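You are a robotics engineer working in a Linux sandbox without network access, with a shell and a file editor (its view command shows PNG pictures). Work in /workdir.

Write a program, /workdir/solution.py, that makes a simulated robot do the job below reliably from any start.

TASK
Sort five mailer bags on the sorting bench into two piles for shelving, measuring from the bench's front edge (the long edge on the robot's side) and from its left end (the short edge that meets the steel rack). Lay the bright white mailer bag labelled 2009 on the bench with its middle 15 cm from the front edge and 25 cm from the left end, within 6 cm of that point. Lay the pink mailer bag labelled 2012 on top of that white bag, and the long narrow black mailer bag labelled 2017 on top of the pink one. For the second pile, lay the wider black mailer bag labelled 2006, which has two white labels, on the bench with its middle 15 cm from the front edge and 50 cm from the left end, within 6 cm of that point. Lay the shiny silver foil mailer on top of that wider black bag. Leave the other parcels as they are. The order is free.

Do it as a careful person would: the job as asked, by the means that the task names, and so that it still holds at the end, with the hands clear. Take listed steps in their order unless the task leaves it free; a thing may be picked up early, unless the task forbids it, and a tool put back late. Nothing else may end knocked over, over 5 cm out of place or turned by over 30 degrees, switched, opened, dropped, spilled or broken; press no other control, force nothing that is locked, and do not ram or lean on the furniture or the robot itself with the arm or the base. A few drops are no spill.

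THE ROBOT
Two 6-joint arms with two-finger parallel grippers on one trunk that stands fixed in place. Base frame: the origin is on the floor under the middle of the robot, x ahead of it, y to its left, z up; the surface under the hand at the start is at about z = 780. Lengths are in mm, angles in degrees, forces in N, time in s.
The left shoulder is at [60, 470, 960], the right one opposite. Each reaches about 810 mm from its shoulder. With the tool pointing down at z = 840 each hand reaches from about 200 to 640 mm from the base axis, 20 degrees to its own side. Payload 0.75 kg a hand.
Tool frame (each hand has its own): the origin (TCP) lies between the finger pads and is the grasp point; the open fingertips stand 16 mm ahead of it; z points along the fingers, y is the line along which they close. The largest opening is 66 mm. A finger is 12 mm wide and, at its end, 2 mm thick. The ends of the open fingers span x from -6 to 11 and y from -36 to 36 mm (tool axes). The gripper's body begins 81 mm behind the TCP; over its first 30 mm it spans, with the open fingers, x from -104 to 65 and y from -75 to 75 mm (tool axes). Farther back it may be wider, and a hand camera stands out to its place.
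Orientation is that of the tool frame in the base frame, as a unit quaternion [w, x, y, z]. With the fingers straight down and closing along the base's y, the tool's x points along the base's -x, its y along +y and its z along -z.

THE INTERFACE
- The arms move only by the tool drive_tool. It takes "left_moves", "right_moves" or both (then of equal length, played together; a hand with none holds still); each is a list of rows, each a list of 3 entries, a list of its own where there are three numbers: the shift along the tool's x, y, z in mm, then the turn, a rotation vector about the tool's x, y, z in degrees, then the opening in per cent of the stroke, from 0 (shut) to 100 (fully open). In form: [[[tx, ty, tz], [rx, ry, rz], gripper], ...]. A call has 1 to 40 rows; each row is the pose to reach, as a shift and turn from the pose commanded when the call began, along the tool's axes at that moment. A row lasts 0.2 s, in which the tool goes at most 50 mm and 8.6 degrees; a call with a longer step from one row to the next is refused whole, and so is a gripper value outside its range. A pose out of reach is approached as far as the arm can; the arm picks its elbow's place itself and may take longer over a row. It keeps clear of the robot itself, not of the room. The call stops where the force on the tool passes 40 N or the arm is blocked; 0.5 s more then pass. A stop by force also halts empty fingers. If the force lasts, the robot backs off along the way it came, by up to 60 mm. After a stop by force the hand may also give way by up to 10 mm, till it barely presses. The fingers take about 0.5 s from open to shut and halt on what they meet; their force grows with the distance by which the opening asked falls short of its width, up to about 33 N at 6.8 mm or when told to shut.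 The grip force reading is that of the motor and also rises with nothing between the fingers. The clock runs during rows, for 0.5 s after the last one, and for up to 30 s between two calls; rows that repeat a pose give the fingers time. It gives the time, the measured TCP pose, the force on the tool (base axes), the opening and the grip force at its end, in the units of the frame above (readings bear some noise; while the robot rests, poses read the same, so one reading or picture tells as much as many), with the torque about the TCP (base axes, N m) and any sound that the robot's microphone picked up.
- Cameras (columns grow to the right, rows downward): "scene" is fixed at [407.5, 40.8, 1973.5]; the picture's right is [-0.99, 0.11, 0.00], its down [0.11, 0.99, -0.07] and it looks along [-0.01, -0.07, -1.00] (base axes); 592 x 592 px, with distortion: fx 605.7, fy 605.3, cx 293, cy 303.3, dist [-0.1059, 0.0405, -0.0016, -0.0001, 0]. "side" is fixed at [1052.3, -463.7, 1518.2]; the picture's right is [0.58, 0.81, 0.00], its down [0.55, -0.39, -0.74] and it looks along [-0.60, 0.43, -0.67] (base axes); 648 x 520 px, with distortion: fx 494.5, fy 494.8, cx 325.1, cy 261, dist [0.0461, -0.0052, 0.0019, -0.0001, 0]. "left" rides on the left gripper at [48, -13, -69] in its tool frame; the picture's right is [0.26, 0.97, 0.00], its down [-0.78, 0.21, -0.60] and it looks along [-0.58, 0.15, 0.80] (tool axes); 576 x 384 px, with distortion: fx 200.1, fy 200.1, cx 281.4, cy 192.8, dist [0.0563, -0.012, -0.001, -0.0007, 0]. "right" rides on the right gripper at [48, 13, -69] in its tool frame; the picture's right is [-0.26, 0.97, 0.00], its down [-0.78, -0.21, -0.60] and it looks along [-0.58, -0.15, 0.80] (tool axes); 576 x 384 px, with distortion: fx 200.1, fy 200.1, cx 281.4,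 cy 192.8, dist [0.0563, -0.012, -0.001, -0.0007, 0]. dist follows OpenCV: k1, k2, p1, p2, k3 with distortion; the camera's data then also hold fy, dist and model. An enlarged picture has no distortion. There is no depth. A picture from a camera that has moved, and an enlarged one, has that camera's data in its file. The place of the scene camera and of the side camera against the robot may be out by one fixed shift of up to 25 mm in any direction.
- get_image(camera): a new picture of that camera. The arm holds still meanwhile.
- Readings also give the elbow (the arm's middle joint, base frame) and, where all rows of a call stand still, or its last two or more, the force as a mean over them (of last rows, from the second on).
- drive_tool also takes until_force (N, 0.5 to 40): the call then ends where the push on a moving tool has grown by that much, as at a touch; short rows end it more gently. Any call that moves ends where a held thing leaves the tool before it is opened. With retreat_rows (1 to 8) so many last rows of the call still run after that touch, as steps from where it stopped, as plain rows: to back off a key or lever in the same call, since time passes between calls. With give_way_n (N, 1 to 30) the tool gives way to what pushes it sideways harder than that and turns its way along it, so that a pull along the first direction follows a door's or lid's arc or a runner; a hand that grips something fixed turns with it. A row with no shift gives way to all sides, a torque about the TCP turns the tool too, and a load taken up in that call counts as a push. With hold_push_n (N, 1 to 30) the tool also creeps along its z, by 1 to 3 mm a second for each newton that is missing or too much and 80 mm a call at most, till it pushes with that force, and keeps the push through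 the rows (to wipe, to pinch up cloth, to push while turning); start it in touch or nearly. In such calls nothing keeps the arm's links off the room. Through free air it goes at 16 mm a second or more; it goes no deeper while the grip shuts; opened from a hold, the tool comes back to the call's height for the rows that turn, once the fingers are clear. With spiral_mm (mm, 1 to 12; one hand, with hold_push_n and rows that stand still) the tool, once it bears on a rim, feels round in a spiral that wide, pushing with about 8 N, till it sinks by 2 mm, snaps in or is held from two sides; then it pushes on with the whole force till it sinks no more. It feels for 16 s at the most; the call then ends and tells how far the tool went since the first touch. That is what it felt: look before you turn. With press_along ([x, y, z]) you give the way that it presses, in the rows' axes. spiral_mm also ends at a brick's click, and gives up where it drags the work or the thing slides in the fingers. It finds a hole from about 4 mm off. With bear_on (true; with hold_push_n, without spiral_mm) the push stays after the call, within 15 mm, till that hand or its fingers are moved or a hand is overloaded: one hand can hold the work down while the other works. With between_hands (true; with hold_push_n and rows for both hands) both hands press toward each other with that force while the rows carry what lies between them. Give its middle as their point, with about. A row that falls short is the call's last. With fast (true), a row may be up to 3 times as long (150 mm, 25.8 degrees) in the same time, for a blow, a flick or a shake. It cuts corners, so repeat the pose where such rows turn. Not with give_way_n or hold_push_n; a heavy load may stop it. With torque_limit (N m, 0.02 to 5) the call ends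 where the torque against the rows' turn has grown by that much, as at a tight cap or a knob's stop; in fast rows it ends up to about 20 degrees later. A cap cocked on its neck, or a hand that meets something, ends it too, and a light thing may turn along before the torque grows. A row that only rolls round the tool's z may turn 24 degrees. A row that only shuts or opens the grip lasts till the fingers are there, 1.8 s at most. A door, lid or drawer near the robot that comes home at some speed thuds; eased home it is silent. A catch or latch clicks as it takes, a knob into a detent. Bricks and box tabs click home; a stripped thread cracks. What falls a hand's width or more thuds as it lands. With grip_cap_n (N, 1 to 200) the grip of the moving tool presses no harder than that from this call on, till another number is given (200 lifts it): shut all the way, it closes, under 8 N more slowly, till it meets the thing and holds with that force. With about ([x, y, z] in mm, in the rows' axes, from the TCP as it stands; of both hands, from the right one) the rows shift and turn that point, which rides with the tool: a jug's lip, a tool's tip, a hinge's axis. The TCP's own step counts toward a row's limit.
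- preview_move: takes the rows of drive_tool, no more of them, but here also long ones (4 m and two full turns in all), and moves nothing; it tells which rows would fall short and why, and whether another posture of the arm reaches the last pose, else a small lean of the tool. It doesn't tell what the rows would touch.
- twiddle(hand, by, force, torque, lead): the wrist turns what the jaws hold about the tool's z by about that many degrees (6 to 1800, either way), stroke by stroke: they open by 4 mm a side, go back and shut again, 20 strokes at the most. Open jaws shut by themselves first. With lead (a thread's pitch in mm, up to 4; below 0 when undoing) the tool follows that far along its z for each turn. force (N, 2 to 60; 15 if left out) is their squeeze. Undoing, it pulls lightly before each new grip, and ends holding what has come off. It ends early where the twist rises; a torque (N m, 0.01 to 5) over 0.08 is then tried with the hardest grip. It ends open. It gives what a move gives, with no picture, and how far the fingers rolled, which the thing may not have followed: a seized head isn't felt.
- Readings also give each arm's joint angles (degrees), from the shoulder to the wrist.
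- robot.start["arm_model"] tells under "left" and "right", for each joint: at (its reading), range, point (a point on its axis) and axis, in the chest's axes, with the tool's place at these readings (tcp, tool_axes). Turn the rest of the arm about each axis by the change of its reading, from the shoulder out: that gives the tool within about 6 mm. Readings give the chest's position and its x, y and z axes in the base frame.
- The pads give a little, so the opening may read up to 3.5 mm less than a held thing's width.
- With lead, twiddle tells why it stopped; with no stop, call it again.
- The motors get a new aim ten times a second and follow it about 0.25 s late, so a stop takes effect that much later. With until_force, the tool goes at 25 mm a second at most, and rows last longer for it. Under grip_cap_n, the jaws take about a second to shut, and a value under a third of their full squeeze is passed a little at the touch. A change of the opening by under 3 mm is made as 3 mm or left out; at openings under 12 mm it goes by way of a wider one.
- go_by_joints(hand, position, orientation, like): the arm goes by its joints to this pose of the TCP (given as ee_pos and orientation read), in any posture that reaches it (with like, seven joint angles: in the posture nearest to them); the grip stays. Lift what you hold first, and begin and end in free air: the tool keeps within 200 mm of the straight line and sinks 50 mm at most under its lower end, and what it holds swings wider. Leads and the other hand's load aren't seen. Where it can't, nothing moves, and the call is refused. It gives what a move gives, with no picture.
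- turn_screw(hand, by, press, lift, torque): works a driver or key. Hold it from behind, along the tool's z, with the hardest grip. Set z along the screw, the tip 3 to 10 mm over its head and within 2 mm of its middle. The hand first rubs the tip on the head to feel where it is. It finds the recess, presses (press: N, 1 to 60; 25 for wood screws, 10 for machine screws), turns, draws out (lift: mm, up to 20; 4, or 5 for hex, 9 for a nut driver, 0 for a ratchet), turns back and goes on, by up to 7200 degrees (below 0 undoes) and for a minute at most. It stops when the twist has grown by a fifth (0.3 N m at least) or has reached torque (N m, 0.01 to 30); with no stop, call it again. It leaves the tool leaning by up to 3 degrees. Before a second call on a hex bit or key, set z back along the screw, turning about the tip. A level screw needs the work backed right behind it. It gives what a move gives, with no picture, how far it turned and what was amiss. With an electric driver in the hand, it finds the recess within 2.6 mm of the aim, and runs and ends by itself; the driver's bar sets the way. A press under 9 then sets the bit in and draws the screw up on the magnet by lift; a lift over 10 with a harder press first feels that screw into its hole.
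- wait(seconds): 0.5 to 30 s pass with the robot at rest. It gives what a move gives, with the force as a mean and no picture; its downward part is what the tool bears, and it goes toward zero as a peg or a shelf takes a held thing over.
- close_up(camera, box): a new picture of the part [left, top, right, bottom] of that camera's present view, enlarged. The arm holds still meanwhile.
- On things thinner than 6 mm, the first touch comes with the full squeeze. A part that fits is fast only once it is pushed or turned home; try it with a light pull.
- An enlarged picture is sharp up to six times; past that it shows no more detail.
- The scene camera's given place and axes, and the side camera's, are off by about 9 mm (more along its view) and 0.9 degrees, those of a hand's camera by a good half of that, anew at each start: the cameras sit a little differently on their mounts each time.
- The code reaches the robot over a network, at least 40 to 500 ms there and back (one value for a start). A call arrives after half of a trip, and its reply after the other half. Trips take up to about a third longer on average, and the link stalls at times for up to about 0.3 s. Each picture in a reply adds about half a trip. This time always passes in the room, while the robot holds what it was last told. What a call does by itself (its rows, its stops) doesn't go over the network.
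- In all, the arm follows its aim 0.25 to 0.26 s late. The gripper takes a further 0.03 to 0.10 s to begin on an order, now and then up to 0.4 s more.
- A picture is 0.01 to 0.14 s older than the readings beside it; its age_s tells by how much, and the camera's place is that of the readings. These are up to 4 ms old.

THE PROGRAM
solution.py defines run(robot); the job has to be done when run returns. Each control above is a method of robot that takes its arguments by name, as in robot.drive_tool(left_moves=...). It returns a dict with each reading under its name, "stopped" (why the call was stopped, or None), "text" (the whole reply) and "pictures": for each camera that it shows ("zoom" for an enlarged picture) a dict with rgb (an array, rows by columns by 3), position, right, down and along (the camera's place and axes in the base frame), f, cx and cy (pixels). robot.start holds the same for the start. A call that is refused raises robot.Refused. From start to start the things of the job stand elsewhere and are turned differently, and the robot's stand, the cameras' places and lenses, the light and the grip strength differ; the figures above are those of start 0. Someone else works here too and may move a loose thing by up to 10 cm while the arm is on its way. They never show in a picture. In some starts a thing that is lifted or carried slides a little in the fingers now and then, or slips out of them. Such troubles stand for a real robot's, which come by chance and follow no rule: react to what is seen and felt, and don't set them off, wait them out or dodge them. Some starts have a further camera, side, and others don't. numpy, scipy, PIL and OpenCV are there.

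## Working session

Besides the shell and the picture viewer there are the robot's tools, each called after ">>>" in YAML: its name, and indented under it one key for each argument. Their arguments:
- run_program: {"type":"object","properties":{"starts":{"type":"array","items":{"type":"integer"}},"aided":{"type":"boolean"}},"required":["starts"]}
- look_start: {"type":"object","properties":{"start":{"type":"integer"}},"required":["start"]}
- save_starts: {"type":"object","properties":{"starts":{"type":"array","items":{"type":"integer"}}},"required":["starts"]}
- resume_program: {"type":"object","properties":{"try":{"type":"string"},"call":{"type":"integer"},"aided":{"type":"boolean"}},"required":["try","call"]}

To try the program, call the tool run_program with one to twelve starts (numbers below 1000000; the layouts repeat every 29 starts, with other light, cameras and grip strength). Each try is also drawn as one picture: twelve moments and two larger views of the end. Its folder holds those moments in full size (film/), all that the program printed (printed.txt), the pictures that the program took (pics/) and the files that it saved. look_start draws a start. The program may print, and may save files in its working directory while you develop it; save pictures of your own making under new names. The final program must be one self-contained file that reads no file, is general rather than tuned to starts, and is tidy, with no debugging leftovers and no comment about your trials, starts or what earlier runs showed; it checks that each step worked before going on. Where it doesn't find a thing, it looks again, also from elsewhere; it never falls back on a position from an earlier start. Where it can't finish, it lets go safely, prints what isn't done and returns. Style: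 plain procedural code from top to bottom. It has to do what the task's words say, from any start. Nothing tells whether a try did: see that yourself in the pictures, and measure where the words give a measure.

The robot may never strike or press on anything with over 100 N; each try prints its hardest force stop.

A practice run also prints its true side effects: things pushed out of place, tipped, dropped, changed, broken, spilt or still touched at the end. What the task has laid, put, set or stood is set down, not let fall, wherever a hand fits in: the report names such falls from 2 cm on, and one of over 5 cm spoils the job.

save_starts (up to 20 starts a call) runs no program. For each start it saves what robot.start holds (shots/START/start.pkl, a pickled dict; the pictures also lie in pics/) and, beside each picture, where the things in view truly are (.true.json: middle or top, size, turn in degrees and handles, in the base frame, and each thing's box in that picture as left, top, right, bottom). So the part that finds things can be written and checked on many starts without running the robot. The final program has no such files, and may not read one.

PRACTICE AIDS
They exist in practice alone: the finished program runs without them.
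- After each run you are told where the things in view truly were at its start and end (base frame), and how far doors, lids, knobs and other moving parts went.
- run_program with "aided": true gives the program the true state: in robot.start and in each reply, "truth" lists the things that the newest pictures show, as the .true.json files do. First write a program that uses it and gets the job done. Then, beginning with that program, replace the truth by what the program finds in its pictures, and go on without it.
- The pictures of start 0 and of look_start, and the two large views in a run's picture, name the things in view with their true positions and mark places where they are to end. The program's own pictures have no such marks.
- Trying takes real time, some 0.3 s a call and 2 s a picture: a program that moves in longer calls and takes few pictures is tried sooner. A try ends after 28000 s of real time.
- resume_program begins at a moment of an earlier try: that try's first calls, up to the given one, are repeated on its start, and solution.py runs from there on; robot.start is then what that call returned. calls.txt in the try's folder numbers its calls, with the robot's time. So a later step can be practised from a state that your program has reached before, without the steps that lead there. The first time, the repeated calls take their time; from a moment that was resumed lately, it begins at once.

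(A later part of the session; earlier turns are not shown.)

>>> run_program:
  starts: [1025,1027,1013,1018,1021,1031,1022,1015,1012,1026,1028,1029]
  aided: true

```text
start 1025: the program ran to its end; ended at 196 s after 100 calls; force stops 0; side effects: none; picture: runs/033_start1025/film.png
truly, at the start (base frame, mm): mailer bag middle [622.0, 278.0, 807.0], turned -90.0 degrees; sorting bench front top [365.0, -450.0, 780.0], turned -90.0 degrees; mailer bag middle [618.0, 68.0, 800.0], turned -90.0 degrees; mailer bag middle [616.0, -124.0, 805.0], turned 0.0 degrees; mailer bag middle [379.0, -265.0, 803.0], turned 4.0 degrees; foil mailer middle [601.0, -290.0, 799.0], turned 0.0 degrees; parcel box middle [600.0, -475.0, 815.0], turned -84.0 degrees
truly, at the end (base frame, mm): mailer bag middle [399.0, 147.0, 796.0]; sorting bench front top [365.0, -450.0, 780.0], turned -90.0 degrees; mailer bag middle [399.0, 154.0, 834.0]; mailer bag middle [398.0, 157.0, 865.0]; mailer bag middle [379.0, -265.0, 803.0], turned 4.0 degrees; foil mailer middle [601.0, -290.0, 799.0], turned 0.0 degrees; parcel box middle [610.0, -615.0, 810.0], turned -94.0 degrees; parcel box middle [600.0, -475.0, 815.0], turned -84.0 degrees
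Not done: wide black bag 2006 is not in place; foil mailer is not in place.
VTrue whL piL loR loL loL | real 594 wh 14/z16 pi 7/z54 lo 3/z85 wi 165/z23 fo 223/z19

start 1027: the program ran to its end; ended at 270 s after 140 calls; force stops 0; side effects: none; picture: runs/033_start1027/film.png
truly, at the start (base frame, mm): mailer bag middle [616.0, 297.0, 807.0], turned 87.0 degrees; sorting bench front top [365.0, -450.0, 780.0], turned -90.0 degrees; mailer bag middle [618.0, 68.0, 800.0], turned -90.0 degrees; mailer bag middle [561.0, -108.0, 805.0], turned -176.0 degrees; mailer bag middle [379.0, -301.0, 803.0], turned 0.0 degrees; foil mailer middle [601.0, -290.0, 799.0], turned 0.0 degrees; parcel box middle [600.0, -475.0, 815.0], turned -84.0 degrees
truly, at the end (base frame, mm): mailer bag middle [387.0, 154.0, 796.0]; sorting bench front top [365.0, -450.0, 780.0], turned -90.0 degrees; mailer bag middle [383.0, 150.0, 835.0]; mailer bag middle [379.0, 156.0, 864.0]; mailer bag middle [379.0, -301.0, 803.0], turned 0.0 degrees; foil mailer middle [601.0, -290.0, 799.0], turned 0.0 degrees; parcel box middle [610.0, -615.0, 810.0], turned -94.0 degrees; parcel box middle [600.0, -475.0, 815.0], turned -84.0 degrees
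Not done: wide black bag 2006 is not in place; foil mailer is not in place.
VFalse whL piL ! piL loR? loR loL loL ! loL | real 801 wh 4/z16 pi 6/z55 lo 7/z84 wi 201/z23 fo 222/z19

start 1013: the program ran to its end; ended at 188 s after 100 calls; force stops 0; side effects: none; picture: runs/033_start1013/film.png
truly, at the start (base frame, mm): mailer bag middle [622.0, 278.0, 807.0], turned -90.0 degrees; sorting bench front top [365.0, -450.0, 780.0], turned -90.0 degrees; mailer bag middle [618.0, 68.0, 800.0], turned -90.0 degrees; mailer bag middle [616.0, -124.0, 805.0], turned 0.0 degrees; mailer bag middle [379.0, -301.0, 803.0], turned 0.0 degrees; foil mailer middle [622.0, -286.0, 799.0], turned -172.0 degrees; parcel box middle [740.0, 680.0, 1179.0], turned -92.0 degrees
truly, at the end (base frame, mm): mailer bag middle [384.0, 153.0, 796.0]; sorting bench front top [365.0, -450.0, 780.0], turned -90.0 degrees; mailer bag middle [391.0, 154.0, 832.0]; mailer bag middle [384.0, 177.0, 862.0]; mailer bag middle [379.0, -301.0, 803.0], turned 0.0 degrees; foil mailer middle [622.0, -286.0, 799.0], turned -172.0 degrees; parcel box middle [610.0, -615.0, 810.0], turned -94.0 degrees; parcel box middle [600.0, -475.0, 815.0], turned -84.0 degrees
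Not done: wide black bag 2006 is not in place; foil mailer is not in place.
VTrue whL piL loR loL loL | real 579 wh 3/z16 pi 7/z52 lo 24/z82 wi 201/z23 fo 243/z19

start 1018: the program ran to its end; ended at 233 s after 116 calls; force stops 0; side effects: none; picture: runs/033_start1018/film.png
truly, at the start (base frame, mm): mailer bag middle [622.0, 278.0, 807.0], turned -90.0 degrees; sorting bench front top [365.0, -450.0, 780.0], turned -90.0 degrees; mailer bag middle [633.0, 82.0, 800.0], turned 99.0 degrees; mailer bag middle [616.0, -124.0, 805.0], turned 0.0 degrees; mailer bag middle [379.0, -301.0, 803.0], turned 0.0 degrees; foil mailer middle [602.0, -302.0, 799.0], turned 174.0 degrees; parcel box middle [600.0, -475.0, 815.0], turned -84.0 degrees; parcel box middle [740.0, 680.0, 1179.0], turned -92.0 degrees
truly, at the end (base frame, mm): mailer bag middle [405.0, 153.0, 795.0]; sorting bench front top [365.0, -450.0, 780.0], turned -90.0 degrees; mailer bag middle [403.0, 134.0, 829.0]; mailer bag middle [390.0, 143.0, 859.0]; mailer bag middle [379.0, -301.0, 803.0], turned 0.0 degrees; foil mailer middle [602.0, -302.0, 799.0], turned 174.0 degrees; parcel box middle [610.0, -615.0, 810.0], turned -94.0 degrees; parcel box middle [600.0, -475.0, 815.0], turned -84.0 degrees
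Not done: wide black bag 2006 is not in place; foil mailer is not in place.
VTrue whL piL loR loL loL loL | real 701 wh 20/z15 pi 19/z49 lo 16/z79 wi 201/z23 fo 223/z19

start 1021: the program ran to its end; ended at 217 s after 101 calls; force stops 0; side effects: none; picture: runs/033_start1021/film.png
truly, at the start (base frame, mm): mailer bag middle [598.0, 289.0, 807.0], turned 103.0 degrees; sorting bench front top [365.0, -450.0, 780.0], turned -90.0 degrees; mailer bag middle [631.0, 55.0, 800.0], turned 1.0 degrees; mailer bag middle [677.0, -136.0, 805.0], turned -180.0 degrees; mailer bag middle [379.0, -301.0, 803.0], turned 0.0 degrees; foil mailer middle [623.0, -304.0, 799.0], turned 178.0 degrees; parcel box middle [740.0, 680.0, 1179.0], turned -92.0 degrees
truly, at the end (base frame, mm): mailer bag middle [395.0, 144.0, 796.0]; sorting bench front top [365.0, -450.0, 780.0], turned -90.0 degrees; mailer bag middle [398.0, 130.0, 836.0]; mailer bag middle [401.0, 132.0, 870.0]; mailer bag middle [379.0, -301.0, 803.0], turned 0.0 degrees; foil mailer middle [623.0, -304.0, 799.0], turned 178.0 degrees; parcel box middle [610.0, -615.0, 810.0], turned -94.0 degrees; parcel box middle [600.0, -475.0, 815.0], turned -84.0 degrees
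Not done: wide black bag 2006 is not in place; foil mailer is not in place.
VTrue whL piL loR loL loL | real 679 wh 12/z16 pi 14/z56 lo 4/z90 wi 201/z23 fo 244/z19

start 1031: the program ran to its end; ended at 217 s after 99 calls; force stops 1, the hardest at 40 N; side effects: none; picture: runs/033_start1031/film.png
truly, at the start (base frame, mm): mailer bag middle [572.0, 278.0, 807.0], turned -90.0 degrees; sorting bench front top [315.0, -450.0, 780.0], turned -90.0 degrees; mailer bag middle [568.0, 68.0, 800.0], turned -90.0 degrees; mailer bag middle [583.0, -126.0, 805.0], turned -172.0 degrees; mailer bag middle [329.0, -301.0, 803.0], turned 0.0 degrees; foil mailer middle [562.0, -282.0, 799.0], turned 1.0 degrees; parcel box middle [690.0, 680.0, 1179.0], turned -92.0 degrees
truly, at the end (base frame, mm): mailer bag middle [327.0, 143.0, 795.0]; sorting bench front top [315.0, -450.0, 780.0], turned -90.0 degrees; mailer bag middle [337.0, 147.0, 834.0]; mailer bag middle [347.0, 140.0, 866.0]; mailer bag middle [329.0, -301.0, 803.0], turned 0.0 degrees; foil mailer middle [562.0, -282.0, 799.0], turned 1.0 degrees; parcel box middle [560.0, -615.0, 810.0], turned -94.0 degrees; parcel box middle [550.0, -475.0, 815.0], turned -84.0 degrees
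Not done: wide black bag 2006 is not in place; foil mailer is not in place.
VTrue whL piL loR loL F loL | real 660 wh 11/z15 pi 11/z54 lo 12/z86 wi 201/z23 fo 234/z19

start 1022: the program ran to its end; ended at 187 s after 100 calls; force stops 0; side effects: none; picture: runs/033_start1022/film.png
truly, at the start (base frame, mm): mailer bag middle [562.0, 342.0, 807.0], turned 97.0 degrees; sorting bench front top [315.0, -400.0, 780.0], turned -90.0 degrees; mailer bag middle [580.0, 125.0, 800.0], turned 5.0 degrees; mailer bag middle [566.0, -74.0, 805.0], turned 0.0 degrees; mailer bag middle [329.0, -251.0, 803.0], turned 0.0 degrees; foil mailer middle [542.0, -243.0, 799.0], turned -5.0 degrees; parcel box middle [690.0, 730.0, 1179.0], turned -92.0 degrees; parcel box middle [550.0, -425.0, 815.0], turned -84.0 degrees
truly, at the end (base frame, mm): mailer bag middle [342.0, 206.0, 795.0]; sorting bench front top [315.0, -400.0, 780.0], turned -90.0 degrees; mailer bag middle [359.0, 195.0, 835.0]; mailer bag middle [365.0, 196.0, 867.0]; mailer bag middle [329.0, -251.0, 803.0], turned 0.0 degrees; foil mailer middle [542.0, -243.0, 799.0], turned -5.0 degrees; parcel box middle [560.0, -565.0, 810.0], turned -94.0 degrees; parcel box middle [550.0, -425.0, 815.0], turned -84.0 degrees
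Not done: wide black bag 2006 is not in place; foil mailer is not in place.
VTrue whL piL loR loL loL | real 520 wh 9/z15 pi 20/z55 lo 6/z87 wi 201/z23 fo 213/z19

start 1015: the program ran to its end; ended at 261 s after 133 calls; force stops 1, the hardest at 40 N; side effects: none; picture: runs/033_start1015/film.png
truly, at the start (base frame, mm): mailer bag middle [625.0, 263.0, 807.0], turned 90.0 degrees; sorting bench front top [365.0, -450.0, 780.0], turned -90.0 degrees; mailer bag middle [618.0, 68.0, 800.0], turned -90.0 degrees; mailer bag middle [665.0, -131.0, 805.0], turned -179.0 degrees; mailer bag middle [379.0, -301.0, 803.0], turned 0.0 degrees; foil mailer middle [599.0, -306.0, 799.0], turned -10.0 degrees; parcel box middle [740.0, 680.0, 1179.0], turned -92.0 degrees
truly, at the end (base frame, mm): mailer bag middle [387.0, 141.0, 796.0]; sorting bench front top [365.0, -450.0, 780.0], turned -90.0 degrees; mailer bag middle [380.0, 172.0, 830.0]; mailer bag middle [385.0, 166.0, 861.0]; mailer bag middle [379.0, -301.0, 803.0], turned 0.0 degrees; foil mailer middle [599.0, -306.0, 799.0], turned -10.0 degrees; parcel box middle [610.0, -615.0, 810.0], turned -94.0 degrees; parcel box middle [600.0, -475.0, 815.0], turned -84.0 degrees
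Not done: wide black bag 2006 is not in place; foil mailer is not in place.
VTrue whL piL loR loL F loL loL loL | real 823 wh 9/z16 pi 32/z50 lo 8/z81 wi 201/z23 fo 220/z19

start 1012: the program ran to its end; ended at 164 s after 83 calls; force stops 0; side effects: none; picture: runs/033_start1012/film.png
truly, at the start (base frame, mm): mailer bag middle [603.0, 294.0, 807.0], turned -99.0 degrees; sorting bench front top [365.0, -450.0, 780.0], turned -90.0 degrees; mailer bag middle [618.0, 68.0, 800.0], turned -90.0 degrees; mailer bag middle [616.0, -124.0, 805.0], turned 0.0 degrees; mailer bag middle [368.0, -298.0, 803.0], turned -173.0 degrees; foil mailer middle [634.0, -272.0, 799.0], turned -176.0 degrees; parcel box middle [740.0, 680.0, 1179.0], turned -92.0 degrees
truly, at the end (base frame, mm): mailer bag middle [378.0, 146.0, 796.0]; sorting bench front top [365.0, -450.0, 780.0], turned -90.0 degrees; mailer bag middle [377.0, 145.0, 835.0]; mailer bag middle [364.0, 128.0, 866.0]; mailer bag middle [368.0, -298.0, 803.0], turned -173.0 degrees; foil mailer middle [634.0, -272.0, 799.0], turned -176.0 degrees; parcel box middle [610.0, -615.0, 810.0], turned -94.0 degrees; parcel box middle [600.0, -475.0, 815.0], turned -84.0 degrees
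Not done: wide black bag 2006 is not in place; foil mailer is not in place.
VFalse whL piL loR loL | real 484 wh 8/z16 pi 1/z55 lo 21/z86 wi 199/z23 fo 267/z19

start 1026: the program ran to its end; ended at 196 s after 100 calls; force stops 0; side effects: mailer bag was let fall 3 cm into its place; picture: runs/033_start1026/film.png
truly, at the start (base frame, mm): mailer bag middle [622.0, 285.0, 807.0], turned 91.0 degrees; sorting bench front top [365.0, -450.0, 780.0], turned -90.0 degrees; mailer bag middle [633.0, 75.0, 800.0], turned -88.0 degrees; mailer bag middle [680.0, -124.0, 805.0], turned -169.0 degrees; mailer bag middle [393.0, -296.0, 803.0], turned 176.0 degrees; foil mailer middle [601.0, -290.0, 799.0], turned 0.0 degrees; parcel box middle [740.0, 680.0, 1179.0], turned -92.0 degrees; parcel box middle [600.0, -475.0, 815.0], turned -84.0 degrees
truly, at the end (base frame, mm): mailer bag middle [394.0, 133.0, 796.0]; sorting bench front top [365.0, -450.0, 780.0], turned -90.0 degrees; mailer bag middle [395.0, 128.0, 836.0]; mailer bag middle [389.0, 117.0, 866.0]; mailer bag middle [393.0, -296.0, 803.0], turned 176.0 degrees; foil mailer middle [601.0, -290.0, 799.0], turned 0.0 degrees; parcel box middle [610.0, -615.0, 810.0], turned -94.0 degrees; parcel box middle [600.0, -475.0, 815.0], turned -84.0 degrees
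Not done: wide black bag 2006 is not in place; foil mailer is not in place.
VTrue whL piL loR loL loL | real 621 wh 19/z16 pi 5/z56 lo 13/z86 wi 196/z23 fo 208/z19

start 1028: the program ran to its end; ended at 195 s after 100 calls; force stops 0; side effects: none; picture: runs/033_start1028/film.png
truly, at the start (base frame, mm): mailer bag middle [622.0, 278.0, 807.0], turned -90.0 degrees; sorting bench front top [365.0, -450.0, 780.0], turned -90.0 degrees; mailer bag middle [608.0, 76.0, 800.0], turned 87.0 degrees; mailer bag middle [613.0, -140.0, 805.0], turned 175.0 degrees; mailer bag middle [379.0, -301.0, 803.0], turned 0.0 degrees; foil mailer middle [601.0, -290.0, 799.0], turned 0.0 degrees; parcel box middle [600.0, -475.0, 815.0], turned -84.0 degrees; parcel box middle [740.0, 680.0, 1179.0], turned -92.0 degrees
truly, at the end (base frame, mm): mailer bag middle [375.0, 144.0, 795.0]; sorting bench front top [365.0, -450.0, 780.0], turned -90.0 degrees; mailer bag middle [382.0, 142.0, 835.0]; mailer bag middle [369.0, 136.0, 868.0]; mailer bag middle [379.0, -301.0, 803.0], turned 0.0 degrees; foil mailer middle [601.0, -290.0, 799.0], turned 0.0 degrees; parcel box middle [610.0, -615.0, 810.0], turned -94.0 degrees; parcel box middle [600.0, -475.0, 815.0], turned -84.0 degrees
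Not done: wide black bag 2006 is not in place; foil mailer is not in place.
VFalse whL piL loR loL loL | real 589 wh 12/z15 pi 7/z55 lo 14/z88 wi 201/z23 fo 222/z19

start 1029: the program ran to its end; ended at 207 s after 101 calls; force stops 0; side effects: none; picture: runs/033_start1029/film.png
truly, at the start (base frame, mm): mailer bag middle [553.0, 329.0, 807.0], turned -81.0 degrees; sorting bench front top [315.0, -400.0, 780.0], turned -90.0 degrees; mailer bag middle [577.0, 117.0, 800.0], turned 83.0 degrees; mailer bag middle [552.0, -59.0, 805.0], turned 6.0 degrees; mailer bag middle [329.0, -251.0, 803.0], turned 0.0 degrees; foil mailer middle [551.0, -240.0, 799.0], turned 0.0 degrees; parcel box middle [550.0, -425.0, 815.0], turned -84.0 degrees
truly, at the end (base frame, mm): mailer bag middle [329.0, 190.0, 795.0]; sorting bench front top [315.0, -400.0, 780.0], turned -90.0 degrees; mailer bag middle [333.0, 171.0, 833.0]; mailer bag middle [314.0, 166.0, 866.0]; mailer bag middle [329.0, -251.0, 803.0], turned 0.0 degrees; foil mailer middle [551.0, -240.0, 799.0], turned 0.0 degrees; parcel box middle [560.0, -565.0, 810.0], turned -94.0 degrees; parcel box middle [550.0, -425.0, 815.0], turned -84.0 degrees
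Not done: wide black bag 2006 is not in place; foil mailer is not in place.
VFalse whL piL loR loL loL | real 603 wh 12/z15 pi 19/z53 lo 20/z86 wi 201/z23 fo 222/z19
```

```bash
cd /workdir; python dev/tg.py '033_*' long
```

```text
1012 0 long ln 3 F18 7(z100 h-14) 7(z107 h-14) 7(z106 h-14) 8(z101 h-9) drift -21,9 end -16,1 z86 below 2
1013 1 long ln 3 F16 12(z19 h-1) 10(z21 h-3) drift 0,0 end -18,-188 z16 below 0
1013 1 long ln 0 F19 8(z100 h-14) 7(z113 h-15) 7(z107 h-16) 7(z100 h-13) drift -14,28 end -8,11 z82 below 2
1015 1 long ln 0 F18 !40/40F(z18 h-2) drift 0,0 end -4,-185 z16 below 0
1015 1 long ln12 F19 4(z99 h-27) 2(z36 h-17) drift 0,0 end -9,-138 z16 below 0
1015 1 long ln 0 F18 7(z99 h-18) 2(z104 h-27) 2(z37 h-17) drift -15,13 end -25,-126 z16 below 9
1015 1 long ln 0 F19 9(z101 h-14) 8(z107 h-16) 8(z107 h-14) 9(z102 h-10) drift -5,7 end -4,22 z81 below 24
1018 1 long ln 0 F18 27(z21 h-3) 7(z26 h-8) drift 0,0 end -20,-145 z17 below 1
1018 1 long ln 0 F20 2(z102 h-21) 2(z35 h-15) drift 0,0 end -37,-135 z17 below 0
1018 1 long ln 0 F19 7(z102 h-13) 6(z104 h-22) 6(z111 h-23) 3(z101 h-22) drift -4,16 end -3,8 z79 below 1
1021 1 long ln 0 F18 10(z17 h3) 9(z20 h-0) drift 0,0 end -18,-160 z16 below 0
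1021 1 long ln 0 F20 7(z100 h-11) 7(z109 h-11) 7(z110 h-11) 7(z102 h-8) drift -12,22 end 0,-13 z90 below 2
1022 1 long ln 3 F18 0(z19 h-2) 0(z19 h-3) drift 0,0 end 15,-298 z16 below 0
1022 1 long ln15 F17 7(z101 h-26) 7(z115 h-29) 6(z113 h-29) 2(z104 h-8) drift -6,24 end -2,-17 z87 below 5
1025 1 long ln 3 F19 10(z17 h1) 10(z18 h-1) drift 0,0 end -18,-168 z16 below 0
1025 1 long ln 0 F18 8(z103 h-9) 8(z109 h-10) 8(z112 h-10) 9(z99 h-8) drift -12,23 end -2,5 z85 below 1
1026 1 long ln 9 F19 9(z24 h-7) 8(z25 h-8) drift 0,0 end -26,-127 z16 below 1
1026 1 long ln 6 F21 10(z99 h-18) 9(z113 h-19) 8(z113 h-20) 9(z102 h-12) drift -13,4 end -12,4 z86 below 1
1027 0 long ln 3 F18 8(z100 h-16) 2(z107 h-24) 2(z37 h-19) drift -19,21 end -8,-144 z16 below 0
1027 0 long ln 0 F19 !8/8(z99 h-83) drift 0,0 end -27,-139 z16 below 0
1027 0 long ln 0 F18 8(z100 h-11) 8(z109 h-11) 8(z110 h-12) 8(z100 h-10) drift -8,11 end -7,8 z84 below 0
1028 0 long ln 0 F18 3(z106 h-24) 3(z33 h-17) drift 0,0 end 0,-111 z16 below 0
1028 0 long ln 0 F23 8(z98 h-12) 7(z108 h-14) 7(z108 h-13) 8(z100 h-8) drift -5,-13 end -4,2 z88 below 8
1029 0 long ln 0 F18 5(z102 h-19) 2(z114 h-20) 3(z29 h-10) drift -14,10 end 55,-138 z17 below 1
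1029 0 long ln 0 F17 7(z98 h-11) 6(z105 h-11) 7(z111 h-12) 8(z100 h-10) drift -9,-2 end -21,-6 z86 below 1
1031 1 long ln 6 F22 !40/40F(z18 h-1) drift 0,0 end 43,-137 z16 below 0
1031 1 long ln 0 F20 8(z100 h-9) 7(z104 h-12) 7(z105 h-12) 8(z101 h-13) drift -10,15 end 1,1 z86 below 1
```

```bash
cd /workdir; python - <<'E'
import json,glob,numpy as np
for d in sorted(glob.glob('/workdir/runs/033_*')):
    E=[json.loads(l) for l in open(d+'/log.jsonl')]
    for i,e in enumerate(E):
        if e['ev']=='plan' and e['name']=='long' and e['level']>20:
            j=next((m for m in range(i,len(E)) if E[m]['ev']=='moved'),len(E)); D=[x for x in E[i:j] if x['ev']=='drive' and x['g']==0]
            if len(D)==4: print(d[-4:],[x['op'] for x in D],[round(x['bag']['centre'][2]-x['p'][2]) for x in D],[round(x['F'][2]) for x in D],'tcp-pinch',np.round(np.array(D[2]['p'][:2])-e['plan']['pinch']),'bag-tcp',np.round(np.array(D[2]['bag']['centre'][:2])-D[2]['p'][:2]),[x['t'] for x in D])
A=[e for f in glob.glob('/workdir/runs/031_*/log.jsonl') for e in map(json.loads,open(f)) if e['ev']=='var' and len(e['S'])==4]
o=np.array([[s['op'] for s in e['S'][1:]]+[e['k']] for e in A])
for lo,hi in ((3,4.5),(4.5,5.5),(5.5,6.5),(6.5,20)):
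    for kk,m0 in (('k<4',o[:,3]<4),('k>=4',o[:,3]>=4)):
        m=m0&(o[:,1]>=lo)&(o[:,1]<hi); print(lo,hi,kk,m.sum(),(o[m,2]<3).sum())
m=(o[:,1]>4.5)&(o[:,0]-o[:,1]>1.2); print('declining',m.sum(),(o[m,2]<3).sum())
E
python dev/lg.py runs/033_start1026 0 200 p | head; python dev/ru.py '033_*,032_*' | tail -8
```

```text
1012 [7.0, 7.3, 7.3, 7.8] [-14, -14, -14, -9] [-10, 0, 0, -3] tcp-pinch [-12.  20.] bag-tcp [-9.  2.] [140.8, 142.2, 143.6, 147.7]
1013 [7.6, 7.0, 7.0, 7.4] [-14, -15, -16, -13] [-8, 1, -2, -6] tcp-pinch [-8. 11.] bag-tcp [-4.  4.] [170.3, 171.6, 173.0, 176.9]
1015 [8.8, 8.4, 8.4, 9.2] [-14, -16, -14, -10] [-9, 0, 0, -4] tcp-pinch [-2.  3.] bag-tcp [-8.  6.] [241.7, 243.2, 244.6, 248.6]
1018 [7.0, 6.3, 6.3, 2.6] [-13, -22, -23, -22] [-8, -2, 0, -3] tcp-pinch [-1.  3.] bag-tcp [-0. 10.] [212.9, 214.9, 216.4, 220.5]
1021 [6.8, 6.6, 6.8, 7.0] [-11, -11, -11, -8] [-11, 0, 2, -5] tcp-pinch [-9. 13.] bag-tcp [-3. -8.] [195.5, 197.0, 198.7, 202.8]
1022 [6.6, 6.6, 6.4, 1.5] [-26, -29, -29, -8] [-8, 1, 1, -5] tcp-pinch [-12.  19.] bag-tcp [-10. -19.] [169.3, 170.7, 172.0, 176.4]
1025 [8.4, 8.4, 8.4, 8.7] [-9, -10, -10, -8] [-7, 2, 1, -7] tcp-pinch [-11.  19.] bag-tcp [ 2. -0.] [177.7, 179.1, 180.5, 184.6]
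1026 [9.7, 9.4, 8.3, 9.4] [-18, -19, -20, -12] [-11, 2, 3, -4] tcp-pinch [-9. 18.] bag-tcp [-7.  0.] [176.9, 178.3, 179.8, 183.6]
1027 [7.8, 7.6, 8.0, 8.4] [-11, -11, -12, -10] [-10, 0, 2, -5] tcp-pinch [-2.  3.] bag-tcp [-1. 10.] [251.2, 252.6, 254.0, 258.1]
1028 [7.6, 7.0, 7.3, 7.6] [-12, -14, -13, -8] [-10, 1, 0, -5] tcp-pinch [-1.  3.] bag-tcp [-6. -3.] [175.6, 177.1, 178.6, 182.5]
1029 [7.0, 6.4, 7.3, 7.6] [-11, -11, -12, -10] [-10, 0, 2, -7] tcp-pinch [0. 2.] bag-tcp [-15.  -5.] [185.4, 186.9, 188.5, 192.4]
1031 [7.8, 7.3, 7.0, 7.8] [-9, -12, -12, -13] [-8, -1, 0, -7] tcp-pinch [-12.  16.] bag-tcp [2. 9.] [194.9, 196.5, 198.2, 202.3]
3 4.5 k<4 3 3
3 4.5 k>=4 23 0
4.5 5.5 k<4 1 0
4.5 5.5 k>=4 11 0
5.5 6.5 k<4 6 1
5.5 6.5 k>=4 24 0
6.5 20 k<4 19 0
6.5 20 k>=4 30 0
declining 4 1
cal left [429.0, 71.0] [-13.78, 3.39]
cal right [429.0, -70.0] [-3.88, -2.24]
  PLAN left white 396,131 lv0 pinch 627,273 yaw -9 lean 6 spin 6
  PLAN left pink 398,121 lv42 pinch 631,74 yaw -15 lean 36 spin -16
  PLAN right long 387,-37 lv0 pinch 663,-151 yaw 18 lean 30 spin -14
  PLAN left long 402,113 lv75 pinch 387,-37 yaw -7 lean 9 spin -4
  PLAN left long 401,113 lv75 pinch 379,-29 yaw 3 lean 6 spin -12
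033_start1026 long l ln 6 lv 75 op 9.7 z [81 94 93 89 86 85 85 86] mv [  0   3   4 126 130 127 127 127]
033_start1027 long l ln 3 lv 75 op 8.0 z [84 83 18 17 16 16 16 16] mv [0 3 4 8 7 7 7 5]
033_start1027 long l ln 0 lv 75 op 7.8 z [89 98 98 90 86 85 84 84] mv [  0   3   4 140 138 137 136 136]
033_start1028 long l ln 0 lv 75 op 3.1 z [83 16 17 16 16 16 16 16] mv [ 0 11 17 19 18 18 18 18]
033_start1028 long l ln 0 lv 75 op 7.6 z [86 95 95 92 91 89 88 88] mv [  0   5   5 118 122 117 117 120]
033_start1029 long l ln 0 lv 75 op 5.0 z [83 94 19 18 18 17 17 17] mv [ 0  5  4 17 17 16 16 16]
033_start1029 long l ln 0 lv 75 op 7.0 z [87 94 99 90 88 87 86 86] mv [  0   1   2 152 148 147 148 148]
033_start1031 long l ln 0 lv 75 op 7.8 z [91 92 93 88 87 86 86 86] mv [  0   1   2 137 135 131 129 129]
```

```bash
cd /workdir; cat -n dev/main.py | sed -n 1,330p
```

```text
     1	"""Sort five mailer bags on the bench into two piles.
     2	
     3	The scene camera finds the bench's edges and the bags. Each bag is pinched at
     4	its middle from above, carried low and set down, and a new picture after every
     5	move decides what comes next. Lengths are in mm, angles in degrees.
     6	"""
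     7	import cv2
     8	import numpy as np
     9	from scipy.spatial.transform import Rotation
    10	
    11	# ---------------------------------------------------------------- the job
    12	
    13	BENCH_Z = 780.0
    14	BENCH_DEPTH = 750.0
    15	RACK_DEPTH = 280.0                # this far from the front edge, the rack is near the bench's left end
    16	SEAM = 16.0                       # height of a lying bag's outline over what bears it
    17	
    18	# Outline, thickness and colour of each bag, the push in N with which open fingers raise a fold of it,
    19	# what it is to lie on (another bag, or a point on the bench: from the front edge, from the left end)
    20	# and how near to the middle of that.
    21	BAGS = {
    22	    "white": dict(title="white bag 2009", size=(212, 152), thick=42, colour="white", push=13,
    23	                  on=(150, 250), near=28),
    24	    "pink": dict(title="pink bag 2012", size=(165, 132), thick=33, colour="pink", push=16,
    25	                 on="white", near=28),
    26	    "long": dict(title="long black bag 2017", size=(230, 108), thick=38, colour="black", push=18,
    27	                 on="pink", near=34),
    28	    "wide": dict(title="wide black bag 2006", size=(202, 162), thick=34, colour="black", push=13,
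    29	                 on=(150, 500), near=28),
    30	    "foil": dict(title="foil mailer", size=(190, 118), thick=30, colour="foil", push=13,
    31	                 on="wide", near=34),
    32	}
    33	
    34	# How much a spot of each colour speaks for a bag's lying there.
    35	LOOKS = {
    36	    "white": dict(white=1.0, label=1.0, foil=0.2, other=0.1, bench=-1.0, black=-0.5, pink=-0.5, card=-1.0),
    37	    "pink": dict(white=0.0, label=0.0, foil=0.0, other=-0.2, bench=-1.0, black=-0.5, pink=1.0, card=-1.0),
    38	    "long": dict(white=-0.1, label=-0.1, foil=-0.1, other=0.1, bench=-1.0, black=1.0, pink=-0.7, card=-1.0),
    39	    "wide": dict(white=0.5, label=0.5, foil=0.1, other=0.4, bench=-1.0, black=1.0, pink=-0.7, card=-1.0),
    40	    "foil": dict(white=0.2, label=0.1, foil=1.0, other=0.2, bench=-1.0, black=-0.5, pink=-0.7, card=-1.0),
    41	}
    42	
    43	MOST_TRIES = 12                   # moves spent on any one bag
    44	KNEAD = True
    45	FIRM_FOLD = 4.5                   # a thinner fold than this soon creeps out of the fingers
    46	PILE_PUSH = 9.5                   # N; a harder push on a pile would pinch the bag below as well
    47	
    48	# Rise and opening, stage by stage. Film can cling to a fingertip, and comes off if the fingers move as they rise.
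    49	RELEASE = ((0, 60), (29, 60), (29, 100), (49, 100), (49, 45), (49, 100), (90, 100))
    50	
    51	# ---------------------------------------------------------------- the robot
    52	
    53	SHOULDER = {"left": np.array([60.0, 470.0, 960.0]), "right": np.array([60.0, -470.0, 960.0])}
    54	PARK = {"left": np.array([250.0, 640.0, 1020.0]), "right": np.array([250.0, -640.0, 1020.0])}
    55	LOOKOUT = {"left": np.array([250.0, 130.0, 1160.0]), "right": np.array([250.0, -170.0, 1160.0])}
    56	TRAVEL_Z = 985.0
    57	UPPER_ARM, FOREARM, HAND, FINGERTIP = 306.0, 300.0, 200.0, 16.0
    58	STRETCH = 586.0                   # farthest comfortable place of the wrist from the shoulder
    59	EASY_REACH, FAR_REACH = 640.0, 715.0
    60	DOWN = np.diag([-1.0, 1.0, -1.0])
    61	UP = np.array([0.0, 0.0, 1.0])
    62	
    63	# Corners of the gripper's body, in tool axes.
    64	BODY = np.array([[x, y, z] for z in (-81.0, -125.0)
    65	                 for x, y in ((-104, -35), (-104, 35), (-35, -75), (-35, 75), (65, -75), (65, 75))])
    66	
    67	# Top views cover this grid of base frame points.
    68	CELL = 3.0
    69	GRID = np.stack(np.meshgrid(np.arange(60, 1000, CELL), np.arange(-700, 700, CELL), indexing="ij"), -1)
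    70	
    71	
    72	# ---------------------------------------------------------------- geometry
    73	
    74	def ramp(value, low, high):
    75	    """0 at low, 1 at high, and level beyond them."""
    76	    return np.clip((value - low) / (high - low), 0.0, 1.0)
    77	
    78	
    79	def unit(angle):
    80	    return np.array([np.cos(np.radians(angle)), np.sin(np.radians(angle))])
    81	
    82	
    83	def fold(angle):
    84	    """The angle between two lines, from -90 to 90."""
    85	    return (angle + 90.0) % 180.0 - 90.0
    86	
    87	
    88	def turn(axis, angle):
    89	    return Rotation.from_euler(axis, angle, degrees=True).as_matrix()
    90	
    91	
    92	def at_height(xy, z):
    93	    return np.concatenate([xy, np.full(xy.shape[:-1] + (1,), z)], -1)
    94	
    95	
    96	def tool_axes(yaw, lean=0.0):
    97	    """Fingers down, leaning out toward yaw, and closing level across it."""
    98	    return turn("z", yaw) @ turn("y", -lean) @ DOWN
    99	
   100	
   101	def heading(hand, xy):
   102	    return np.degrees(np.arctan2(xy[1] - SHOULDER[hand][1], xy[0] - SHOULDER[hand][0]))
   103	
   104	
   105	def reach(hand, xy):
   106	    return np.linalg.norm(xy - SHOULDER[hand][:2], axis=-1)
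   107	
   108	
   109	def comfortable(hand, position, axes):
   110	    """Whether the arm takes this pose without stretching out or straightening its wrist."""
   111	    wrist = position - HAND * axes[:, 2] - SHOULDER[hand]
   112	    span = np.linalg.norm(wrist)
   113	    if not 200.0 < span < STRETCH:
   114	        return False
   115	    rise = np.degrees(np.arcsin(wrist[2] / span))
   116	    bend = np.degrees(np.arccos((FOREARM ** 2 + span ** 2 - UPPER_ARM ** 2) / (2 * FOREARM * span)))
   117	    out, up = unit(rise - bend)
   118	    forearm = np.append(out * wrist[:2] / np.linalg.norm(wrist[:2]), up)
   119	    return forearm @ axes[:, 2] < np.cos(np.radians(18.0))
   120	
   121	
   122	def reachable_pose(hand, position, axes, opening):
   123	    """The pose, drawn toward the shoulder as far as the arm needs."""
   124	    wrist = position - HAND * axes[:, 2] - SHOULDER[hand]
   125	    most = np.sqrt(max(STRETCH ** 2 - wrist[2] ** 2, 0.0))
   126	    return position - np.append(wrist[:2], 0.0) * max(0.0, 1.0 - most / np.linalg.norm(wrist[:2])), axes, opening
   127	
   128	
   129	def inside(points, middle, angle, size):
   130	    """How deep points lie within a rectangle (below 0: outside it)."""
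   131	    offset = points - middle
   132	    return np.minimum(size[0] / 2 - np.abs(offset @ unit(angle)), size[1] / 2 - np.abs(offset @ unit(angle + 90)))
   133	
   134	
   135	def on_bench(job, points):
   136	    """Distance of points from the bench's front edge and from its left end."""
   137	    offset = points - job["corner"]
   138	    return offset @ unit(job["angle"]), offset @ unit(job["angle"] - 90)
   139	
   140	
   141	def footprint(job, name, points=GRID):
   142	    bag = job["bags"][name]
   143	    return inside(points, bag["at"], bag["angle"], BAGS[name]["size"])
   144	
   145	
   146	def overlap(job, name, middle, angle, other):
   147	    """The area in mm2 that a bag lying at middle shares with another bag."""
   148	    shared = (inside(GRID, middle, angle, BAGS[name]["size"]) > 5) & (footprint(job, other) > 5)
   149	    return shared.sum() * CELL ** 2
   150	
   151	
   152	def laid_before(job, name):
   153	    """The known bags that can lie under this one."""
   154	    return [other for other in job["order"][:job["order"].index(name)] if other in job["bags"]]
   155	
   156	
   157	def lying_on(job, name):
   158	    """The bags that lie on this one, the topmost last."""
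   159	    bag = job["bags"][name]
   160	    return [other for other in job["order"][job["order"].index(name) + 1:]
   161	            if other in job["bags"] and overlap(job, name, bag["at"], bag["angle"], other) > 1500]
   162	
   163	
   164	def bearing_height(job, name, xy):
   165	    """The height over the bench of what bears a bag whose middle is at xy."""
   166	    return max([0.0] + [(job["bags"][other]["level"] + BAGS[other]["thick"]) * ramp(footprint(job, other, xy), -25, 25)
   167	                        for other in laid_before(job, name)])
   168	
   169	
   170	# ---------------------------------------------------------------- moving the hands
   171	# A pose is (position, axes, opening); job["aim"] holds each hand's last one.
   172	
   173	def measured(job, hand):
   174	    w, x, y, z = job["reading"][hand + "_orientation"]
   175	    return np.array(job["reading"][hand + "_ee_pos"], float), Rotation.from_quat([x, y, z, w]).as_matrix()
   176	
   177	
   178	def glide(start, end, step=40.0, swing=7.0):
   179	    """Poses that lead from start to end, easing in and out."""
   180	    spin = Rotation.from_matrix(start[1].T @ end[1]).as_rotvec()
   181	    rows = max(np.linalg.norm(end[0] - start[0]) / step, np.degrees(np.linalg.norm(spin)) / swing)
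   182	    weights = np.ones(int(np.ceil(rows + 1.0)))
   183	    weights[[0, -1]] = 0.5
   184	    return [(start[0] + (end[0] - start[0]) * part, start[1] @ Rotation.from_rotvec(spin * part).as_matrix(), end[2])
   185	            for part in np.cumsum(weights) / weights.sum()]
   186	
   187	
   188	def drive(job, hand, poses):
   189	    """Play poses on one hand. Gives why it did not get to the last one, or None."""
   190	    for first in range(0, len(poses), 40):
   191	        part = poses[first:first + 40]
   192	        origin, axes, _ = job["aim"][hand]
   193	        rows = [[(axes.T @ (position - origin)).tolist(),
   194	                 Rotation.from_matrix(axes.T @ goal).as_rotvec(degrees=True).tolist(), float(opening)]
   195	                for position, goal, opening in part]
   196	        try:
   197	            job["reading"] = job["robot"].drive_tool(**{hand + "_moves": rows})
   198	        except job["robot"].Refused:
   199	            return "refused"
   200	        short = "out of reach" in job["reading"]["text"] or np.linalg.norm(measured(job, hand)[0] - part[-1][0]) > 70
   201	        if job["reading"]["stopped"] or short:
   202	            job["aim"][hand] = (*measured(job, hand), part[-1][2])
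   203	            return job["reading"]["stopped"] or "fell short"
   204	        job["aim"][hand] = part[-1]
   205	    return None
   206	
   207	
   208	def go(job, hand, *stations, step=48.0):
   209	    poses = [job["aim"][hand]]
   210	    for station in stations:
   211	        poses += glide(poses[-1], station, step)
   212	    return drive(job, hand, poses[1:])
   213	
   214	
   215	def gate(job, hand, xy, axes, opening):
   216	    """The pose over the front of the bench from which xy is reached straight on, clear of the rack."""
   217	    back = max(0.0, on_bench(job, xy)[0] - 170.0)
   218	    return reachable_pose(hand, at_height(xy - back * unit(job["angle"]), TRAVEL_Z), axes, opening)
   219	
   220	
   221	def park(job, hand):
   222	    """Take the empty hand out of the cameras' way."""
   223	    home = (PARK[hand], tool_axes(heading(hand, PARK[hand])), 100)
   224	    for _ in range(2):
   225	        position, axes, opening = job["aim"][hand]
   226	        low = "corner" in job and position[2] < TRAVEL_Z - 15
   227	        if not go(job, hand, *([gate(job, hand, position[:2], axes, opening)] if low else []), home):
   228	            break
   229	    # An absolute move restores the arm's usual posture and ends any drift between aim and command.
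   230	    x, y, z, w = Rotation.from_matrix(home[1]).as_quat()
   231	    try:
   232	        job["reading"] = job["robot"].go_by_joints(hand=hand, position=home[0].tolist(), orientation=[w, x, y, z],
   233	                                                   like=list(job["robot"].start[hand + "_joint angles"]))
   234	        job["aim"][hand] = (*measured(job, hand), 100) if job["reading"]["stopped"] else home
   235	    except job["robot"].Refused:
   236	        job["aim"][hand] = (*measured(job, hand), 100)
   237	
   238	
   239	# ---------------------------------------------------------------- pictures
   240	
   241	def project(camera, points):
   242	    offset = np.asarray(points, float) - camera["position"]
   243	    depth = np.maximum(offset @ camera["along"], 1.0)
   244	    x, y = offset @ camera["right"] / depth, offset @ camera["down"] / depth
   245	    if "dist" in camera:
   246	        k1, k2, p1, p2, k3 = camera["dist"]
   247	        r2 = np.minimum(x * x + y * y, 3.2)
   248	        k = 1 + k1 * r2 + k2 * r2 ** 2 + k3 * r2 ** 3
   249	        x, y = x * k + 2 * p1 * x * y + p2 * (r2 + 2 * x * x), y * k + p1 * (r2 + 2 * y * y) + 2 * p2 * x * y
   250	    return np.stack([camera["f"] * x + camera["cx"], camera.get("fy", camera["f"]) * y + camera["cy"]], -1)
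   251	
   252	
   253	def along_sight(camera, points, z):
   254	    """Where the lines of sight through these points meet the level z."""
   255	    eye = np.asarray(camera["position"], float)
   256	    return eye[:2] + (points[..., :2] - eye[:2]) * (z - eye[2]) / (points[..., 2:] - eye[2])
   257	
   258	
   259	def top_view(camera, z, grid=GRID):
   260	    """The picture laid out on the level z, and which cells it shows."""
   261	    pixel = project(camera, at_height(grid, z)).astype(np.float32)
   262	    height, width = camera["rgb"].shape[:2]
   263	    seen = (pixel > 1).all(-1) & (pixel[..., 0] < width - 2) & (pixel[..., 1] < height - 2)
   264	    rgb = cv2.GaussianBlur(camera["rgb"].astype(np.float32), (0, 0), 0.6)
   265	    return cv2.remap(rgb, pixel[..., 0], pixel[..., 1], cv2.INTER_LINEAR, borderMode=cv2.BORDER_REPLICATE), seen
   266	
   267	
   268	def blur(image, mm):
   269	    return cv2.GaussianBlur(image.astype(np.float32), (0, 0), mm / CELL)
   270	
   271	
   272	def sample(image, points):
   273	    cell = ((points - GRID[0, 0]) / CELL).astype(np.float32)
   274	    return cv2.remap(image.astype(np.float32), cell[..., 1], cell[..., 0], cv2.INTER_LINEAR)
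   275	
   276	
   277	def match(image, angle, size, rim=0.0):
   278	    """For each cell, the sum of image over a rectangle around it (or its rim), per rectangle's area."""
   279	    half = int(np.hypot(*size) / 2 / CELL + 1.5 * rim / CELL) + 2
   280	    cells = np.stack(np.meshgrid(*[np.arange(-half, half + 1) * CELL] * 2, indexing="ij"), -1)
   281	    depth = inside(cells, np.zeros(2), angle, size)
   282	    shape = ramp(depth, -5, -9) * ramp(depth, -rim - 4, -rim) if rim else ramp(depth, -4, 4)
   283	    total = cv2.filter2D(image.astype(np.float32), -1, shape.astype(np.float32), borderType=cv2.BORDER_CONSTANT)
   284	    return total * CELL ** 2 / (size[0] * size[1])
   285	
   286	
   287	def behind_arms(job, camera):
   288	    """The cells of a top view that the arms hide."""
   289	    hidden = np.zeros(GRID.shape[:2], np.uint8)
   290	    ball = np.vstack([np.eye(3), -np.eye(3), np.array(np.meshgrid(*[[-0.6, 0.6]] * 3)).reshape(3, -1).T])
   291	    for hand in SHOULDER:
   292	        position, axes = measured(job, hand)
   293	        elbow, wrist = np.array(job["reading"][hand + "_elbow"], float), position - HAND * axes[:, 2]
   294	        body = position + BODY @ axes.T
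   295	        tips = position + np.array([[0, -36, FINGERTIP], [0, 36, FINGERTIP]]) @ axes.T
   296	        roots = position + np.array([[[x, y, -52] for x in (-12, 12)] for y in (-45, 45)]) @ axes.T
   297	        parts = [([tip, *root], 9) for tip, root in zip(tips, roots)]
   298	        parts += [(body, 12), (np.vstack([body[2:], tips]), 12), ([position - 100 * axes[:, 2], wrist], 55),
   299	                  ([wrist, elbow], 55), ([elbow, SHOULDER[hand]], 70)]
   300	        for ends, radius in parts:
   301	            points = (np.array(ends)[:, None] + radius * ball).reshape(-1, 3)
   302	            if points[:, 2].max() < camera["position"][2] - 2:
   303	                cells = (along_sight(camera, points, BENCH_Z + SEAM) - GRID[0, 0]) / CELL
   304	                cv2.fillConvexPoly(hidden, cv2.convexHull(cells[:, ::-1].astype(np.int32)), 1)
   305	    return hidden > 0
   306	
   307	
   308	def take_picture(job, name):
   309	    """A new picture. A hand goes up over the bench for its own and comes back."""
   310	    if name in SHOULDER:
   311	        go(job, name, (LOOKOUT[name], tool_axes(0.0), 100))
   312	    camera = dict(job["robot"].get_image(camera=name)["pictures"][name])
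   313	    camera["position"] = np.asarray(camera["position"], float) + (job["shift"] if name == "scene" else 0.0)
   314	    camera["hidden"] = behind_arms(job, camera)
   315	    if name in SHOULDER:
   316	        park(job, name)
   317	    return camera
   318	
   319	
   320	def spare_cameras(job):
   321	    return [name for name in ("side", "left", "right") if name in job["robot"].start["pictures"]]
   322	
   323	
   324	# ---------------------------------------------------------------- finding the bench and the bags
   325	
   326	def find_bench(camera):
   327	    """The bench's front left corner, the direction of its depth, and how clear the edges are (0 to 1)."""
   328	    rgb, seen = top_view(camera, BENCH_Z)
   329	    seen &= ~camera["hidden"]
   330	    light = np.log(rgb.mean(-1) + 4)
```

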